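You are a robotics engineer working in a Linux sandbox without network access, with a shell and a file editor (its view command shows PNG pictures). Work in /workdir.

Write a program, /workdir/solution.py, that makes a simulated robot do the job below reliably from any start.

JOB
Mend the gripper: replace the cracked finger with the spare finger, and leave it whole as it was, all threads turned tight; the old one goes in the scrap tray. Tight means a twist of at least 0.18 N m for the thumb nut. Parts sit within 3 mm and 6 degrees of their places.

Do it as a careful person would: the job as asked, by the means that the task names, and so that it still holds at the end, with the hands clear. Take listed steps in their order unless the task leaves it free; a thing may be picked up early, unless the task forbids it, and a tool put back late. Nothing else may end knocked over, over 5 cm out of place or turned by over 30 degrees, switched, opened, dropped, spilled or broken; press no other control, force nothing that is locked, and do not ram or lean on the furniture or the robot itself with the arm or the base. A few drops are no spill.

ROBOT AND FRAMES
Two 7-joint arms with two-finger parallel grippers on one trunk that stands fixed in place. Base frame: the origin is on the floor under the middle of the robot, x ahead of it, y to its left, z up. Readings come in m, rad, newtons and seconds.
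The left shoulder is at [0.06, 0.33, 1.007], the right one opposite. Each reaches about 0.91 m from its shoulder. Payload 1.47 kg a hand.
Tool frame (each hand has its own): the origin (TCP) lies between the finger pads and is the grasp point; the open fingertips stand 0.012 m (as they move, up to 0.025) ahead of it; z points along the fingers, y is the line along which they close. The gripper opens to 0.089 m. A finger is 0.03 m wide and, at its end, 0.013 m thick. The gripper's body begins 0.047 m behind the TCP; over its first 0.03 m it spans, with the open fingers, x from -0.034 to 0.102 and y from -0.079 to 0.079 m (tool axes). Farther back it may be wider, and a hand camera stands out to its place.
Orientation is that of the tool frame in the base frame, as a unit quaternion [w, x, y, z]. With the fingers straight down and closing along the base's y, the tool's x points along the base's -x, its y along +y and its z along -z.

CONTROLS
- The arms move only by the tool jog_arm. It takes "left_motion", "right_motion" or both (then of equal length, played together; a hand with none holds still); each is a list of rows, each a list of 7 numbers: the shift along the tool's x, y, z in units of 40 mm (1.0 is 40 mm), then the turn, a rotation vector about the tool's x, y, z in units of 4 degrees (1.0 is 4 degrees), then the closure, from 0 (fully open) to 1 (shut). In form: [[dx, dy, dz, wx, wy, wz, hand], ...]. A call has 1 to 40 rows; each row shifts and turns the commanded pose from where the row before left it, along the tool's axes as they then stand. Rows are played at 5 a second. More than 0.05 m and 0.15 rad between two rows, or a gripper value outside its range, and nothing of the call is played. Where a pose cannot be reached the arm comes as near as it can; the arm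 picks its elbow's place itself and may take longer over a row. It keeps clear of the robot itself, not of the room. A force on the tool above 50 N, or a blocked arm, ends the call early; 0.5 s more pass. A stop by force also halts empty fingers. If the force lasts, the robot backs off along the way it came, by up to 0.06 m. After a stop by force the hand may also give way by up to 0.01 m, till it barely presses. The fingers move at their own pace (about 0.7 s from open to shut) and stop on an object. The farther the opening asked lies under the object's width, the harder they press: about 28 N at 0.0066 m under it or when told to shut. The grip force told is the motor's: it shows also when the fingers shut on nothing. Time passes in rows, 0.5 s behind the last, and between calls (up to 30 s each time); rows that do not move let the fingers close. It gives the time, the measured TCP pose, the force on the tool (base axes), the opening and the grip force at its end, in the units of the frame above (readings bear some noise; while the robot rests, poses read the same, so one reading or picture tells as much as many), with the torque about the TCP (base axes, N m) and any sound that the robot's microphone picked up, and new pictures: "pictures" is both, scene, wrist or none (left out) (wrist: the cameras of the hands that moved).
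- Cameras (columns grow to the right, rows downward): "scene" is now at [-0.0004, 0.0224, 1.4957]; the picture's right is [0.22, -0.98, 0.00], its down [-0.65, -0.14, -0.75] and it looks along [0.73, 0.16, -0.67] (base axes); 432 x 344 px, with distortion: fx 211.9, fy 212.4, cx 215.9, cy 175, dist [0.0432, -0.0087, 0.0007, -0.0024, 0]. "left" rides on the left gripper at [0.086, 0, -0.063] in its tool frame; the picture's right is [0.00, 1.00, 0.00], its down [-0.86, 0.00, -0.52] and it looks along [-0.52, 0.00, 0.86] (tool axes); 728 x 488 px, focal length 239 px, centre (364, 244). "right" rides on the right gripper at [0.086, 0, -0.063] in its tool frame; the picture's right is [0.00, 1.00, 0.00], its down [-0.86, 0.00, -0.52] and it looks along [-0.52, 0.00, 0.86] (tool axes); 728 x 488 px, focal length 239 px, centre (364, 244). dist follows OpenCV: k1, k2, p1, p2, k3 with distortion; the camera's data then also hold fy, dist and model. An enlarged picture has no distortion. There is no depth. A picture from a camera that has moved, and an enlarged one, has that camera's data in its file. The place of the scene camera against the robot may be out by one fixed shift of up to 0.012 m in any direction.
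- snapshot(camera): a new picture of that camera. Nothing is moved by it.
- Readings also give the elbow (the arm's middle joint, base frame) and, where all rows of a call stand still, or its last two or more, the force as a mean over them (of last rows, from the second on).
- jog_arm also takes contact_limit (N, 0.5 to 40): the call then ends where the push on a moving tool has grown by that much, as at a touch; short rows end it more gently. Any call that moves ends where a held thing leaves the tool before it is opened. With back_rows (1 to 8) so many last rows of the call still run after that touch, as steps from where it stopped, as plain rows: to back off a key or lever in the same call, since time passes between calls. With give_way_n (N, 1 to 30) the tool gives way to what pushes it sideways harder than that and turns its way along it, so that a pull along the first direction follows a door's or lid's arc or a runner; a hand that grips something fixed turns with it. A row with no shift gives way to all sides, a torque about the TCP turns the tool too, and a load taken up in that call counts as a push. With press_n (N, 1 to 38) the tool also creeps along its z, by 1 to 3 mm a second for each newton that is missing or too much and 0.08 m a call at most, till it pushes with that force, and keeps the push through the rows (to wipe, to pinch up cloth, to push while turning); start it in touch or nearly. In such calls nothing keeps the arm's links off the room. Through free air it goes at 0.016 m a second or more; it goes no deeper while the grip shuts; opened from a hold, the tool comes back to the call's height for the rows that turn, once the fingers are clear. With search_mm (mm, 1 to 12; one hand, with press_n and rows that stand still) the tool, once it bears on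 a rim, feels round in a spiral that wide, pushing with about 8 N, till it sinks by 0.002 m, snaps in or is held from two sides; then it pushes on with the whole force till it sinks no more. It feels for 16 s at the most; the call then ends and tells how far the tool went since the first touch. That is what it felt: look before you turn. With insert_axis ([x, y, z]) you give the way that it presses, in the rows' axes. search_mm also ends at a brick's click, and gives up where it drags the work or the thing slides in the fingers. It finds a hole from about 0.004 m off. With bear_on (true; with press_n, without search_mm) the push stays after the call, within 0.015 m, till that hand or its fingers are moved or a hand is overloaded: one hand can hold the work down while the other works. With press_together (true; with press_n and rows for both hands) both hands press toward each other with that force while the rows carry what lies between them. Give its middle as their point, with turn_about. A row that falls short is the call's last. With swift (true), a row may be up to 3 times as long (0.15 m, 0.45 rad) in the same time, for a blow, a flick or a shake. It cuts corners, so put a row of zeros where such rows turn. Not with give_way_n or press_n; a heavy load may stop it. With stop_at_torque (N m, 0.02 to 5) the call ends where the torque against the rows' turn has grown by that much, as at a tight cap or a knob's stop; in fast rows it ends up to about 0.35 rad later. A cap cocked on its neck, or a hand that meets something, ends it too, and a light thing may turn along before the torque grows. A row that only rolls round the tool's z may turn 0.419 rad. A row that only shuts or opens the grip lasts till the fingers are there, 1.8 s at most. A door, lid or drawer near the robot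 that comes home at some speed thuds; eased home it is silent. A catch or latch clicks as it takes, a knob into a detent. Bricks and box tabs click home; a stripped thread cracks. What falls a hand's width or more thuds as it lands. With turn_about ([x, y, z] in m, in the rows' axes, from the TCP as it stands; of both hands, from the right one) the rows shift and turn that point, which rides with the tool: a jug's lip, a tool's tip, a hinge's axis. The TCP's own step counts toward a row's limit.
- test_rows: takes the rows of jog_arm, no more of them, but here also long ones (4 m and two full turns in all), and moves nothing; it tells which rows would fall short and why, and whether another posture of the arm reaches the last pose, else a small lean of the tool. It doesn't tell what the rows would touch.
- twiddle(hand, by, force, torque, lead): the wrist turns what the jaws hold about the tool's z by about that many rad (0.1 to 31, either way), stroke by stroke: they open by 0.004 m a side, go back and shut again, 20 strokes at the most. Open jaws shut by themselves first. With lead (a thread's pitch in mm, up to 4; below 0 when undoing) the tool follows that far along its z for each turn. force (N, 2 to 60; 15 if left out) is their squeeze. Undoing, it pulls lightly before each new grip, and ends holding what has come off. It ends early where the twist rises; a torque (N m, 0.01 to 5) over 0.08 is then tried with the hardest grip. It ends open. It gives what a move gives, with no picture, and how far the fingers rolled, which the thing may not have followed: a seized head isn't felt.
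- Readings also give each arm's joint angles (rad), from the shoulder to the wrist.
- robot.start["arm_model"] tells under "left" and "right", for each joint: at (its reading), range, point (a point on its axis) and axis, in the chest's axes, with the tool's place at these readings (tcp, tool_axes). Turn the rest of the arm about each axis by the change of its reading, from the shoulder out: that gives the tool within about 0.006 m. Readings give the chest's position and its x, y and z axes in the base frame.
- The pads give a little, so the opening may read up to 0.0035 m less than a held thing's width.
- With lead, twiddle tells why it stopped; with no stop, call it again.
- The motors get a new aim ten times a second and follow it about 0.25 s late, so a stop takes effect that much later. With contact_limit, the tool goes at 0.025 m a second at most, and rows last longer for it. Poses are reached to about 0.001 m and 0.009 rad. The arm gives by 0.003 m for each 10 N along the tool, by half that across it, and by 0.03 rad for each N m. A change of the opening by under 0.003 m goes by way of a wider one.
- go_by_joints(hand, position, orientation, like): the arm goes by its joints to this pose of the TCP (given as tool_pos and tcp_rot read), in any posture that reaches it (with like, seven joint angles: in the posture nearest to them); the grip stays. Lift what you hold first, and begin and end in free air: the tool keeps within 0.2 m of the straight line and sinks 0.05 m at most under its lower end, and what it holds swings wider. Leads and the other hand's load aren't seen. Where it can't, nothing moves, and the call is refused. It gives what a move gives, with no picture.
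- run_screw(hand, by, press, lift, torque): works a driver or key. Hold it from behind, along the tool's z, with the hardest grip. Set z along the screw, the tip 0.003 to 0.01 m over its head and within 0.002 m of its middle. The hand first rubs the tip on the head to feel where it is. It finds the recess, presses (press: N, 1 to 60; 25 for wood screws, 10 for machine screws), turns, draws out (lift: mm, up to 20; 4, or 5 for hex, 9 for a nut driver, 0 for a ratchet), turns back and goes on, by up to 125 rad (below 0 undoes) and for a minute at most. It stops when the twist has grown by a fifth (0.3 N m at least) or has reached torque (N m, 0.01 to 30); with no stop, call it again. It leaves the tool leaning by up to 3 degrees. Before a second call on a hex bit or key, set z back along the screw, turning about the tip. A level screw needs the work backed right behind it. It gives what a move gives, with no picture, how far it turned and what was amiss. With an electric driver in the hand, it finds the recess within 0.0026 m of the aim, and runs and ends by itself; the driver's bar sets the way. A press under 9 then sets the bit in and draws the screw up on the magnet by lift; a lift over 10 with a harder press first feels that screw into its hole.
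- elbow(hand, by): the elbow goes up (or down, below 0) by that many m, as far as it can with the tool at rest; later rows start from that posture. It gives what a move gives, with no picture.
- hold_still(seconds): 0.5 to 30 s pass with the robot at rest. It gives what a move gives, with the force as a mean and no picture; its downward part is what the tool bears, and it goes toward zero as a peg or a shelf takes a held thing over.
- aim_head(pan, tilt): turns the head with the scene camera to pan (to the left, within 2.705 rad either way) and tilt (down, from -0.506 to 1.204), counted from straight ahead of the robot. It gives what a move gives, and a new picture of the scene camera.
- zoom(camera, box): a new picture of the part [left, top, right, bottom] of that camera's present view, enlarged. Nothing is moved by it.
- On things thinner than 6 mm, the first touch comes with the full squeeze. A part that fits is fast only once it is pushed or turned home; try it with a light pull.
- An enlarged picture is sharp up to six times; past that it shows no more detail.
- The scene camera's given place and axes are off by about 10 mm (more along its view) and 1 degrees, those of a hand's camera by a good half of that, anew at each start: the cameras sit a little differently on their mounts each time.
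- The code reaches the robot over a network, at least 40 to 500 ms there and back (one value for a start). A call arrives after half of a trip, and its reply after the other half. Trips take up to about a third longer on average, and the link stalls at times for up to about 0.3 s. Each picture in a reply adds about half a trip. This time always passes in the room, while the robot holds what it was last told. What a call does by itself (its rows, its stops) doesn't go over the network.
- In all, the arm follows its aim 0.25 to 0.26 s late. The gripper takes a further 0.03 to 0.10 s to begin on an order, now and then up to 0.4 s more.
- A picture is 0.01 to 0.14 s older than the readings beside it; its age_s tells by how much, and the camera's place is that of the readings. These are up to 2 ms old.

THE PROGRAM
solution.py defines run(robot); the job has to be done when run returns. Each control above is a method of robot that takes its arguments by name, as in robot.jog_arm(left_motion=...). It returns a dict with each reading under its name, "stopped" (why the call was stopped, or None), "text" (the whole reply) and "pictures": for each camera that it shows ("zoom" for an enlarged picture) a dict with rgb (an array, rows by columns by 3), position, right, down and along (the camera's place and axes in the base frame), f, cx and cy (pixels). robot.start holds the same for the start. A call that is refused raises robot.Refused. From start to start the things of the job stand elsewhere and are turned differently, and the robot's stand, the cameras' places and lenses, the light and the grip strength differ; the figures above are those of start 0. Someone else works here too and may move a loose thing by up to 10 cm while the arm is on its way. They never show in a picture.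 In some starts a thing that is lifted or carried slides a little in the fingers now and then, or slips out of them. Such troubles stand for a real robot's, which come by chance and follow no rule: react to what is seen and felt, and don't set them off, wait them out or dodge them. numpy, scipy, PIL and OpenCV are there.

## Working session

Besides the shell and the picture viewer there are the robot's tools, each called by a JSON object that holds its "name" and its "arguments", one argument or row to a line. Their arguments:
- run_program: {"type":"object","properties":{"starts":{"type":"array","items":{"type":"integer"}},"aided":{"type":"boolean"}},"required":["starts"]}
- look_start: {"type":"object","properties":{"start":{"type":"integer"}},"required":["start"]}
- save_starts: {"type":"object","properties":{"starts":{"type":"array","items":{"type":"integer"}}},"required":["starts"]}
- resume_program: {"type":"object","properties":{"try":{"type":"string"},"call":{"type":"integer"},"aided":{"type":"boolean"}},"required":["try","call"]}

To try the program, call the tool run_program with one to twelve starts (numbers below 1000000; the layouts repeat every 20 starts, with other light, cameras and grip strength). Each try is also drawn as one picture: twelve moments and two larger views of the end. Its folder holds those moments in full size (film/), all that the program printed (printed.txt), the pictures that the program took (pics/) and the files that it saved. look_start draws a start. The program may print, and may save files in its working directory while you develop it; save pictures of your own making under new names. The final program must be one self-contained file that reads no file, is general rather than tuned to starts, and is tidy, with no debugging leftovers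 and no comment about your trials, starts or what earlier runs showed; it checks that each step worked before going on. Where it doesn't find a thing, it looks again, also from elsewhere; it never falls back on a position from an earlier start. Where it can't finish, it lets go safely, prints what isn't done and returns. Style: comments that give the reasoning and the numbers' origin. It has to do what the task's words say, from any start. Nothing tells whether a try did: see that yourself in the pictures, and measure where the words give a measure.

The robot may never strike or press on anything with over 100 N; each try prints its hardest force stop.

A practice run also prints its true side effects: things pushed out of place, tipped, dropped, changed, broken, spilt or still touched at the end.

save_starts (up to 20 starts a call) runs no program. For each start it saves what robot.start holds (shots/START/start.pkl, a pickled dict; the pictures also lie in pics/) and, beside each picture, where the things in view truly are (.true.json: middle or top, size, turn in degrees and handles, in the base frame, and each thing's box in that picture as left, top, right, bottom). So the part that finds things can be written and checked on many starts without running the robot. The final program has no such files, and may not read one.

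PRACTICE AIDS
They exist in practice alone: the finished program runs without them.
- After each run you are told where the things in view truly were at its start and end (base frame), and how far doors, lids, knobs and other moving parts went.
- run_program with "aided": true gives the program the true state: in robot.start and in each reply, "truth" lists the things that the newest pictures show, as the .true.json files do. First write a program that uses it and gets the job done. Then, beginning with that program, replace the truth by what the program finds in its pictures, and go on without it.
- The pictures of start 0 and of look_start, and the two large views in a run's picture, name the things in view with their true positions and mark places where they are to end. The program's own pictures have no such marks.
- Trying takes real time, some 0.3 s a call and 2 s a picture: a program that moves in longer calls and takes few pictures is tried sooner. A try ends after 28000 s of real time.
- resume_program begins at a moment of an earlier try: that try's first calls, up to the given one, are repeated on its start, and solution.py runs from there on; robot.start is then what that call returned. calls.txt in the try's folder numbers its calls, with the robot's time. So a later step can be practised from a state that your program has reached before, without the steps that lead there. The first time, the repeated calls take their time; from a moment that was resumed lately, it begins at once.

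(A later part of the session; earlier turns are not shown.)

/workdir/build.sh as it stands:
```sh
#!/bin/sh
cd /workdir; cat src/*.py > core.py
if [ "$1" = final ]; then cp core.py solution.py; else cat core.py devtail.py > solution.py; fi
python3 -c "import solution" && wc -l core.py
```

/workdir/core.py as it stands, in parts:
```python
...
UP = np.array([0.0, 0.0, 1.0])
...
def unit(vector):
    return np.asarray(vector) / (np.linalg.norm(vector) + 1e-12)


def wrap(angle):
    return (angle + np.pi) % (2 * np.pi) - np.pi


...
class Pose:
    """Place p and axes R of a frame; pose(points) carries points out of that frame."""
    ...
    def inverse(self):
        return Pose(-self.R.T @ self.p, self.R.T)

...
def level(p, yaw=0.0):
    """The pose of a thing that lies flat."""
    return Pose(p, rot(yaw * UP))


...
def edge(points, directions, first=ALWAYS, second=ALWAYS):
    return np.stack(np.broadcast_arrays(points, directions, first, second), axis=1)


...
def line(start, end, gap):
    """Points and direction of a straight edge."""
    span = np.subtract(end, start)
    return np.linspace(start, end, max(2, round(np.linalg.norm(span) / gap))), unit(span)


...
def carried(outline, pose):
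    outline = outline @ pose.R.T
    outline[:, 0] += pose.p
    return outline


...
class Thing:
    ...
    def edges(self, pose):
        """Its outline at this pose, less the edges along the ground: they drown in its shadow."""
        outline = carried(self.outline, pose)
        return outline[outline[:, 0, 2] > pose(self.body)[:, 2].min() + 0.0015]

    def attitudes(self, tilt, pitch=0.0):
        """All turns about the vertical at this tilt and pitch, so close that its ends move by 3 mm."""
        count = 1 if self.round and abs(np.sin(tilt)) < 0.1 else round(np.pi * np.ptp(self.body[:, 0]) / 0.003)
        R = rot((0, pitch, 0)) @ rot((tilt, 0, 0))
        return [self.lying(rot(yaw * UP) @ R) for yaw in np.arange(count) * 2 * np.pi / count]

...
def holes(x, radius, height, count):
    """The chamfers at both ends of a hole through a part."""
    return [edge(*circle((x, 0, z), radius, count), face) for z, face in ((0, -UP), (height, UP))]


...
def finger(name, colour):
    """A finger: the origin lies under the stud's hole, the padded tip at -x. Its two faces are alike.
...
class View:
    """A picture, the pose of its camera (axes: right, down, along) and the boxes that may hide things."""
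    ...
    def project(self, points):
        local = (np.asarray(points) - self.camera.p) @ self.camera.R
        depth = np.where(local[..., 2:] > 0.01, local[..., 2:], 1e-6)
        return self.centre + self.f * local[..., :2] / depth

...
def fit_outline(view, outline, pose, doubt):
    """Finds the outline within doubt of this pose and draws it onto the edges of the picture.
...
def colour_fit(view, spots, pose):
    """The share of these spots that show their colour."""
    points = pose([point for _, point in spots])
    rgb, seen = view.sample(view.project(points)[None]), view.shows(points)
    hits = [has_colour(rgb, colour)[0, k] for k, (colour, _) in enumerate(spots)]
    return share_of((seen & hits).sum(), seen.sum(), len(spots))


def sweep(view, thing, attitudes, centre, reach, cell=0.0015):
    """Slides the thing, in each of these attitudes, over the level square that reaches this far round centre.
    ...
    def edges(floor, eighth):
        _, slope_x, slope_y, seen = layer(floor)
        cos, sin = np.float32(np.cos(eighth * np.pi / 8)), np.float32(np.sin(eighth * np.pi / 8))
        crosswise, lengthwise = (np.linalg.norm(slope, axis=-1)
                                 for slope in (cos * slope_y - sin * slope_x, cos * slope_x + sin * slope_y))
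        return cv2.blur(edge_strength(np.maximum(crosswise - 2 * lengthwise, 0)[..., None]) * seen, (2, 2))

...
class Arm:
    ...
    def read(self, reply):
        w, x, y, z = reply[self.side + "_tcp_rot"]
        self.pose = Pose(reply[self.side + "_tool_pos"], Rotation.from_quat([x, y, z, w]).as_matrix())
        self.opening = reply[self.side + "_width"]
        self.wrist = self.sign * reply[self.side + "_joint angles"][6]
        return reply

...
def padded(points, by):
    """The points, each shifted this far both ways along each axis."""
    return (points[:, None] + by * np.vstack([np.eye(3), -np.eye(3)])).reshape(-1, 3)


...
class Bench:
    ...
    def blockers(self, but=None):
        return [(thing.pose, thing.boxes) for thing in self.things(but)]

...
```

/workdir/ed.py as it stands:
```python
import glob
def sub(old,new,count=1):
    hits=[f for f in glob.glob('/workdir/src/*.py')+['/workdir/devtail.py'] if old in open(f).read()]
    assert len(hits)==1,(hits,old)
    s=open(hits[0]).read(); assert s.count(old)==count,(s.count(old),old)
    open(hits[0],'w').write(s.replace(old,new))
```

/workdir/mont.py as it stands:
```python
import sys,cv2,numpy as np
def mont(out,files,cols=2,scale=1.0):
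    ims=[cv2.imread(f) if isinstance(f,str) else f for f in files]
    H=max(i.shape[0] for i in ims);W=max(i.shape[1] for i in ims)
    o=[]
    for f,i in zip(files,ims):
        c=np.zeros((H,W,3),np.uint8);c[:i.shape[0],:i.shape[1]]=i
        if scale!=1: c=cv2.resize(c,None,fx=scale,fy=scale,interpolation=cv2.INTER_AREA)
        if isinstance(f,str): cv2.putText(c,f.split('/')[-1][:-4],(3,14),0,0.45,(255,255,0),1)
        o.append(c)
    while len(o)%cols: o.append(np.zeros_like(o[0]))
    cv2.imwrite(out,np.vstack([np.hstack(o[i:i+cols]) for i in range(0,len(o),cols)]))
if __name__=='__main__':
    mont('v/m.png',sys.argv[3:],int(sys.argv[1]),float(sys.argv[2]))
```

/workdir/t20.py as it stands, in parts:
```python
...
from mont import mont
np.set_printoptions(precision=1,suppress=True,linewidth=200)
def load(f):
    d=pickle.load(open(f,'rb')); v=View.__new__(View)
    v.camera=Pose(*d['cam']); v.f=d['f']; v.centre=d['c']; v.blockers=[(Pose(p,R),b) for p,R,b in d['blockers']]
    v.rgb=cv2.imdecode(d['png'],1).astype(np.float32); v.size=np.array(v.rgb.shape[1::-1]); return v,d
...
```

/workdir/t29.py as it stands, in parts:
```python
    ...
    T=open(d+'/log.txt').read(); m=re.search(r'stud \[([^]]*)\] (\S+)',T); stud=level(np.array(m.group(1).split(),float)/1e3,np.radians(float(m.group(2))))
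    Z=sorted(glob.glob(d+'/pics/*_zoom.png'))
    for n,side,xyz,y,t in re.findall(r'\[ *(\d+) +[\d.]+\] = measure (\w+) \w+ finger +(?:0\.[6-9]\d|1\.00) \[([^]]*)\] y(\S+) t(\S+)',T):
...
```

```bash
cd /workdir && python3 - <<'E'
from ed import sub
sub('''               *holes(0, 0.0043, 0.012, 20), *(carried(hole, Pose(0.001 * UP)) for hole in holes(-0.024, 0.00285, 0.01, 16))]
''','''               *holes(0, 0.0043, 0.012, 20), *(carried(hole, Pose(0.001 * UP)) for hole in holes(-0.024, 0.00285, 0.01, 16))]
    for y in (-0.0129, 0.0129):  # where a pad ends shows only on a finger that lies on its side
        outline.append(edge(*line((-0.053, y, 0.002), (-0.053, y, 0.01), 0.001), (0, y, 0.013), (0, y, -0.013)))
''')
E
./build.sh
cat > t30.py <<'E'
import pickle,sys,glob,itertools,numpy as np,cv2
from core import *
from mont import mont
np.set_printoptions(precision=1,suppress=True,linewidth=200)
exec(open('t20.py').read().split('ims=[]')[0].split('linewidth=200)')[1])
ims=[]
for f in sys.argv[1:]:
    v,d=load(f); part=finger('x','beige'); fx=v.blockers[1][0]; D=f[:f.rindex('/')]; n=int(f[-7:-4])
    soft=cv2.blur(v.rgb,(8,8))+1; tint=np.median(soft/soft.mean(2,keepdims=True),axis=(0,1))*np.float32([0.99,1.005,1.005]); v.rgb/=tint
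    Z=sorted(glob.glob(D+'/pics/*_zoom.png')); zs=[]
    for k in range(n+1,n+30):
        try: E=pickle.load(open(D+f'/fit{k:03d}.pkl','rb'))
        except: break
        z=View.__new__(View); z.camera=Pose(*E['cam']); z.f=E['f']; z.centre=E['c']; z.blockers=v.blockers
        z.rgb=cv2.imread(Z[E['z']-1])[...,::-1].astype(np.float32)/tint; z.size=v.size; zs.append(z)
    print(f); best=(0,)
    for pitch,tilt in itertools.product((0,0.4,-0.4,0.8,-0.8),part.rests):
        for g,s in itertools.islice(sweep(v,part,part.attitudes(tilt,pitch),fx((-0.03,0,0)),0.11),2):
            if s<0.25: continue
            pts=padded(g(part.outline[:,0]),0.005); ok=[z for z in zs if np.all((z.project(pts)>0)&(z.project(pts)<z.size))]
            z=max(ok,key=lambda z:z.f) if ok else v
            fr=level(g(part.middle),g.yaw); p,sh=fit_outline(z,carried(part.edges(g),fr.inverse()),fr,(0.008,0.008,0.012,0.3,0.25,0.09)); p=p@fr.inverse()@g
            cf=colour_fit(z,part.spots,p); end=abs(unit(p(part.middle)-v.camera.p)@p.R[:,0])
            print(f'  t{tilt:.1f} p{pitch} s{s:.2f} zoom{z.f/v.f:.1f} fit {sh:.2f} col {cf:.2f} end {end:.2f}',fx.inverse()(p(part.middle))*1e3,round(np.degrees(wrap(p.yaw-fx.yaw))),round(np.degrees(np.arcsin(p.R[2,0]))))
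E
python3 t30.py runs/030_start115/sweep093.pkl runs/027_start9/sweep330.pkl runs/031_start100/sweep115.pkl runs/031_start105/sweep086.pkl runs/031_start107/sweep123.pkl runs/031_start115/sweep097.pkl
```

```text
1543 core.py
runs/030_start115/sweep093.pkl
  t1.6 p0 s0.29 zoom2.2 fit 0.73 col 0.67 end 0.77 [-87.5  -6.3  32.8] 15 17
  t1.6 p0.4 s0.36 zoom2.2 fit 0.36 col 0.82 end 0.45 [-91.1  -5.7  15.9] 15 -5
  t1.6 p-0.4 s0.42 zoom2.2 fit 0.72 col 0.75 end 0.77 [-87.3  -6.2  33.1] 15 17
  t1.6 p-0.4 s0.27 zoom3.3 fit 0.07 col 0.75 end 0.26 [-56.2  -1.3  23.3] -173 8
  t1.6 p0.8 s0.34 zoom3.3 fit 0.41 col 0.64 end 0.96 [-91.1  -6.4  23.8] -166 -41
  t1.6 p0.8 s0.26 zoom2.2 fit 0.25 col 0.42 end 0.37 [-38.4   9.4  45.9] 24 -41
  t1.6 p-0.8 s0.42 zoom3.3 fit 0.45 col 0.91 end 0.95 [-89.7  -5.8  30. ] 14 39
runs/027_start9/sweep330.pkl
  t0.0 p0.8 s0.28 zoom2.6 fit 0.20 col 0.75 end 0.76 [-41.   82.2  27.7] 80 -41
  t0.0 p-0.8 s0.30 zoom2.6 fit 0.48 col 0.83 end 0.82 [-37.4  79.3  42.4] -89 41
runs/031_start100/sweep115.pkl
  t1.6 p0 s0.33 zoom3.7 fit 0.63 col 0.70 end 0.32 [-26.6 -13.1   9.1] 3 -8
  t1.6 p0.4 s0.32 zoom3.5 fit 0.37 col 0.45 end 0.60 [-20.9 -12.2  29.5] -178 -10
  t1.6 p0.4 s0.31 zoom4.0 fit 0.47 col 0.45 end 0.69 [-33.5 -13.   15.8] -177 -14
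  t1.6 p-0.4 s0.31 zoom4.0 fit 0.38 col 0.73 end 0.64 [-24.7 -13.2  24.4] 3 12
  t1.6 p-0.4 s0.25 zoom3.5 fit 0.54 col 0.56 end 0.80 [ -7.5 -11.9  18.8] 4 30
  t0.0 p0.8 s0.27 zoom4.0 fit 0.25 col 0.33 end 0.98 [-23.2 -17.1  39.3] 172 -56
  t1.6 p0.8 s0.47 zoom3.7 fit 0.38 col 0.83 end 0.89 [-11.2 -10.   49.6] -174 -35
  t1.6 p0.8 s0.35 zoom2.5 fit 0.32 col 0.75 end 0.98 [  3.1 -10.9  43.6] -175 -56
  t0.0 p-0.8 s0.26 zoom3.7 fit 0.32 col 1.00 end 0.93 [ -6.3 -16.4  22.6] 5 45
  t1.6 p-0.8 s0.32 zoom4.0 fit 0.49 col 0.83 end 0.86 [-15.2 -12.3  30.3] 5 33
  t1.6 p-0.8 s0.31 zoom4.0 fit 0.58 col 0.33 end 1.00 [-52.  -15.1  31.7] 9 54
runs/031_start105/sweep086.pkl
  t1.6 p0 s0.25 zoom2.7 fit 0.57 col 0.82 end 0.27 [-41.  -16.   24.2] 30 -12
  t1.6 p0.4 s0.31 zoom3.1 fit 0.37 col 0.73 end 0.88 [-31.4 -10.9  30.3] -152 -36
  t1.6 p0.4 s0.28 zoom2.0 fit 0.53 col 0.45 end 0.28 [-14.4  -0.7  23.1] 32 -34
  t1.6 p-0.4 s0.32 zoom2.7 fit 0.74 col 0.75 end 0.27 [-40.3 -14.9  29.9] 30 -12
  t1.6 p-0.4 s0.29 zoom3.1 fit 0.34 col 0.55 end 0.76 [-27.4  -8.7  24.7] 25 26
  t0.0 p0.8 s0.28 zoom3.9 fit 0.51 col 0.55 end 1.00 [-38.2 -21.9  49.8] -161 -55
  t1.6 p0.8 s0.27 zoom3.1 fit 0.38 col 0.75 end 0.80 [-15.9  -4.3  48. ] -153 -31
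  t1.6 p0.8 s0.25 zoom4.1 fit 0.42 col 0.78 end 1.00 [-47.8 -24.3  33.1] -154 -54
  t1.6 p-0.8 s0.33 zoom3.1 fit 0.35 col 0.80 end 1.00 [-41.3 -18.5  39.8] 28 56
  t1.6 p-0.8 s0.26 zoom3.1 fit 0.30 col 0.27 end 0.98 [ -6.4 -13.3  51.9] 25 57
runs/031_start107/sweep123.pkl
  t1.6 p0 s0.37 zoom3.1 fit 0.77 col 0.83 end 0.22 [-40.7 -26.5  15.6] 23 1
  t1.6 p0.4 s0.32 zoom3.0 fit 0.25 col 0.75 end 0.63 [-41.8 -27.2  20.7] 18 -25
  t1.6 p-0.4 s0.35 zoom2.6 fit 0.42 col 0.83 end 0.15 [-40.  -26.7  19. ] 24 5
  t1.6 p0.8 s0.27 zoom2.0 fit 0.38 col 0.73 end 0.83 [-46.7 -29.   19.5] 15 -43
  t1.6 p0.8 s0.27 zoom3.1 fit 0.41 col 0.58 end 0.80 [-45.6 -28.3  20.8] 16 -40
  t1.6 p-0.8 s0.35 zoom3.6 fit 0.52 col 0.50 end 0.94 [-28.1 -18.4  45.1] -165 48
  t1.6 p-0.8 s0.26 zoom2.6 fit 0.48 col 0.75 end 0.51 [-47.2 -28.5  25.1] 31 43
runs/031_start115/sweep097.pkl
  t0.0 p0 s0.26 zoom3.3 fit 0.51 col 0.62 end 0.16 [-17.5  -9.   23.3] 176 12
  t0.0 p0.4 s0.33 zoom2.4 fit 0.85 col 1.00 end 0.13 [-17.4  -9.   22.9] -4 -14
  t0.0 p0.4 s0.25 zoom3.3 fit 0.46 col 0.75 end 0.47 [-26.4  -7.8  20.8] 175 -4
  t1.6 p0.4 s0.29 zoom3.4 fit 0.19 col 1.00 end 0.79 [-17.6 -16.5  19. ] 180 -31
  t0.0 p-0.4 s0.39 zoom3.4 fit 0.88 col 1.00 end 0.22 [-15.9  -8.8  25.6] -4 -9
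  t1.6 p-0.4 s0.29 zoom2.4 fit 0.19 col 0.91 end 0.65 [-22.6 -17.1  18.7] 0 18
  t0.0 p0.8 s0.30 zoom3.3 fit 0.48 col 1.00 end 1.00 [-51.   -6.8  44.6] 176 -53
  t0.0 p0.8 s0.28 zoom2.4 fit 0.60 col 0.89 end 0.20 [-10.9  -9.6  29.4] -4 -32
  t1.6 p0.8 s0.40 zoom2.9 fit 0.30 col 0.83 end 0.96 [  2.9 -17.5  60.1] -177 -56
  t1.6 p0.8 s0.28 zoom3.4 fit 0.40 col 1.00 end 0.94 [ -7.  -17.2  40. ] 180 -50
  t0.0 p-0.8 s0.30 zoom2.9 fit 0.27 col 0.30 end 0.95 [ 22.1 -12.4  44.8] -7 60
  t0.0 p-0.8 s0.30 zoom1.0 fit 0.47 col 0.75 end 0.24 [-50.   -7.   42.2] 177 47
  t1.6 p-0.8 s0.32 zoom2.9 fit 0.36 col 1.00 end 0.99 [ 11.7 -16.5  51.1] 2 69
  t1.6 p-0.8 s0.29 zoom3.4 fit 0.47 col 0.92 end 0.85 [-15.8 -17.3  30.2] 0 37
```

```bash
cd /workdir && python3 - <<'E'
from ed import sub
sub('''            for arm, turn, (x, y) in itertools.product(self.arms, range(4), ((0, 0), (0.01, 0), (-0.01, 0), (0, 0.008), (0, -0.008))):
''','''            offsets = ((0, 0), (0.009, 0), (-0.009, 0), (0.017, 0), (-0.017, 0), (0, 0.008), (0, -0.008))
            for arm, turn, (x, y) in itertools.product(self.arms, range(4), offsets):
''')
E
./build.sh; cat core.py devtail.py exp_lean.py > solution.py; python3 -c "import solution"
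```

```text
1544 core.py
```

{"name": "run_program", "arguments": {
  "starts": [100,102,115,107,105,116]
}}

```text
start 100: the program ran to its end; ended at 679 s after 271 calls; force stops 1, the hardest at 50 N; side effects: none; picture: runs/032_start100/film.png
truly, at the start (base frame, m): orange finger middle [0.621, 0.136, 0.794], turned -90.0 degrees; clamp collar middle [0.657, 0.136, 0.804], turned -90.0 degrees; spare finger middle [0.54, -0.102, 0.746], turned -169.0 degrees; clamp collar middle [0.657, 0.064, 0.804], turned -90.0 degrees; thumb nut middle [0.657, 0.136, 0.817], turned -90.0 degrees; thumb nut middle [0.657, 0.064, 0.817], turned -90.0 degrees; cracked finger middle [0.621, 0.064, 0.794], turned -90.0 degrees; scrap tray top [0.66, 0.34, 0.744], turned 90.0 degrees; scrap tray middle [0.66, 0.34, 0.754], turned -90.0 degrees
truly, at the end (base frame, m): orange finger middle [0.621, 0.136, 0.794], turned -90.0 degrees; clamp collar middle [0.657, 0.136, 0.804], turned -90.0 degrees; spare finger middle [0.603, 0.026, 0.75], turned -89.0 degrees; clamp collar middle [0.596, -0.019, 0.744], turned -122.0 degrees; thumb nut middle [0.657, 0.136, 0.817], turned -90.0 degrees; thumb nut middle [0.657, -0.04, 0.749], turned -105.0 degrees; cracked finger middle [0.665, 0.244, 0.746], turned 88.0 degrees; scrap tray top [0.66, 0.341, 0.744], turned 90.0 degrees; scrap tray middle [0.66, 0.341, 0.754], turned -90.0 degrees

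start 102: the program ran to its end; ended at 545 s after 209 calls; force stops 0; side effects: none; picture: runs/032_start102/film.png
truly, at the start (base frame, m): orange finger middle [0.62, 0.036, 0.794], turned -90.0 degrees; clamp collar middle [0.657, 0.036, 0.804], turned -90.0 degrees; spare finger middle [0.603, -0.207, 0.746], turned 105.0 degrees; clamp collar middle [0.657, -0.036, 0.804], turned -90.0 degrees; thumb nut middle [0.657, 0.036, 0.817], turned -90.0 degrees; thumb nut middle [0.657, -0.036, 0.817], turned -90.0 degrees; cracked finger middle [0.621, -0.036, 0.794], turned -90.0 degrees; scrap tray top [0.66, 0.24, 0.744], turned 90.0 degrees; scrap tray middle [0.66, 0.24, 0.754], turned -90.0 degrees
truly, at the end (base frame, m): orange finger middle [0.62, 0.036, 0.794], turned -90.0 degrees; spare finger middle [0.617, -0.218, 0.746], turned -102.0 degrees; clamp collar middle [0.558, -0.137, 0.744], turned -143.0 degrees; thumb nut middle [0.657, 0.036, 0.817], turned -90.0 degrees; thumb nut middle [0.719, -0.16, 0.749], turned -91.0 degrees; cracked finger middle [0.624, 0.163, 0.746], turned 87.0 degrees; scrap tray top [0.663, 0.241, 0.744], turned 91.0 degrees; scrap tray middle [0.663, 0.241, 0.754], turned -89.0 degrees

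start 115: the program ran to its end; ended at 1801 s after 859 calls; force stops 0; side effects: gr worn was dropped, not set down; picture: runs/032_start115/film.png
truly, at the start (base frame, m): orange finger middle [0.62, 0.136, 0.794], turned -90.0 degrees; clamp collar middle [0.657, 0.136, 0.804], turned -90.0 degrees; spare finger middle [0.621, -0.16, 0.746], turned 76.0 degrees; clamp collar middle [0.657, 0.064, 0.804], turned -90.0 degrees; thumb nut middle [0.657, 0.136, 0.817], turned -90.0 degrees; thumb nut middle [0.657, 0.064, 0.817], turned -90.0 degrees; cracked finger middle [0.62, 0.064, 0.794], turned -90.0 degrees; scrap tray top [0.538, 0.062, 0.744], turned 1.0 degrees; scrap tray middle [0.538, 0.062, 0.754], turned -179.0 degrees
truly, at the end (base frame, m): orange finger middle [0.62, 0.136, 0.794], turned -90.0 degrees; spare finger middle [0.561, -0.16, 0.746], turned -112.0 degrees; thumb nut middle [0.657, 0.136, 0.817], turned -90.0 degrees; thumb nut middle [0.618, -0.082, 0.749], turned 158.0 degrees; cracked finger middle [0.57, 0.106, 0.768], turned 178.0 degrees; scrap tray top [0.559, 0.063, 0.744], turned -2.0 degrees

start 107: the program ran to its end; ended at 564 s after 267 calls; force stops 0; side effects: none; picture: runs/032_start107/film.png
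truly, at the start (base frame, m): orange finger middle [0.62, 0.036, 0.794], turned -90.0 degrees; clamp collar middle [0.657, 0.036, 0.804], turned -90.0 degrees; spare finger middle [0.616, -0.16, 0.746], turned -157.0 degrees; clamp collar middle [0.657, -0.036, 0.804], turned -90.0 degrees; thumb nut middle [0.657, 0.036, 0.817], turned -90.0 degrees; thumb nut middle [0.657, -0.036, 0.817], turned -90.0 degrees; cracked finger middle [0.621, -0.036, 0.794], turned -90.0 degrees; scrap tray top [0.572, 0.096, 0.744], turned 169.0 degrees; scrap tray middle [0.572, 0.096, 0.754], turned -11.0 degrees
truly, at the end (base frame, m): orange finger middle [0.62, 0.036, 0.794], turned -90.0 degrees; clamp collar middle [0.657, 0.036, 0.804], turned -90.0 degrees; spare finger middle [0.556, -0.299, 0.746], turned 139.0 degrees; clamp collar middle [0.658, -0.28, 0.744], turned -88.0 degrees; thumb nut middle [0.657, 0.036, 0.817], turned -90.0 degrees; thumb nut middle [0.671, -0.193, 0.749], turned 26.0 degrees; cracked finger middle [0.557, -0.139, 0.746], turned -43.0 degrees; scrap tray top [0.573, 0.097, 0.744], turned 170.0 degrees
Searching, as the thumb nut slipped out.
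Searching, as the cracked finger slipped out.

start 105: the program ran to its end; ended at 979 s after 501 calls; force stops 0; side effects: gr scrap was pushed out of place; gr worn was dropped, not set down; picture: runs/032_start105/film.png
truly, at the start (base frame, m): orange finger middle [0.413, 0.464, 0.794], turned -45.0 degrees; clamp collar middle [0.439, 0.49, 0.804], turned -45.0 degrees; spare finger middle [0.643, 0.377, 0.746], turned -144.0 degrees; clamp collar middle [0.49, 0.439, 0.804], turned -45.0 degrees; thumb nut middle [0.439, 0.49, 0.817], turned -45.0 degrees; thumb nut middle [0.49, 0.439, 0.817], turned -45.0 degrees; cracked finger middle [0.464, 0.413, 0.794], turned -45.0 degrees; scrap tray top [0.379, 0.396, 0.744], turned -134.0 degrees; scrap tray middle [0.379, 0.396, 0.754], turned 46.0 degrees; leaflet middle [0.667, 0.721, 0.873], turned -53.0 degrees
truly, at the end (base frame, m): orange finger middle [0.414, 0.464, 0.794], turned -44.0 degrees; spare finger middle [0.492, 0.295, 0.746], turned 130.0 degrees; thumb nut middle [0.439, 0.49, 0.817], turned -44.0 degrees; thumb nut middle [0.617, 0.329, 0.749], turned 54.0 degrees; cracked finger middle [0.432, 0.456, 0.757], turned 45.0 degrees; scrap tray top [0.544, 0.192, 0.744], turned -139.0 degrees; scrap tray middle [0.544, 0.192, 0.754], turned 41.0 degrees

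start 116: the program ran to its end; ended at 558 s after 238 calls; force stops 0; side effects: none; picture: runs/032_start116/film.png
truly, at the start (base frame, m): orange finger middle [0.464, -0.413, 0.794], turned -135.0 degrees; clamp collar middle [0.49, -0.439, 0.804], turned -135.0 degrees; spare finger middle [0.425, -0.362, 0.746], turned 147.0 degrees; clamp collar middle [0.439, -0.49, 0.804], turned -135.0 degrees; thumb nut middle [0.49, -0.439, 0.817], turned -135.0 degrees; thumb nut middle [0.439, -0.49, 0.817], turned -135.0 degrees; cracked finger middle [0.413, -0.464, 0.794], turned -135.0 degrees; scrap tray top [0.636, -0.297, 0.744], turned 45.0 degrees
truly, at the end (base frame, m): orange finger middle [0.464, -0.413, 0.794], turned -135.0 degrees; clamp collar middle [0.49, -0.439, 0.804], turned -135.0 degrees; spare finger middle [0.267, -0.52, 0.746], turned -133.0 degrees; clamp collar middle [0.323, -0.493, 0.744], turned -121.0 degrees; thumb nut middle [0.49, -0.439, 0.817], turned -135.0 degrees; thumb nut middle [0.366, -0.562, 0.749], turned -77.0 degrees; cracked finger middle [0.294, -0.631, 0.746], turned -89.0 degrees; scrap tray top [0.636, -0.297, 0.744], turned 45.0 degrees; scrap tray middle [0.636, -0.297, 0.754], turned -135.0 degrees
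Searching, as the cracked finger slipped out.
```

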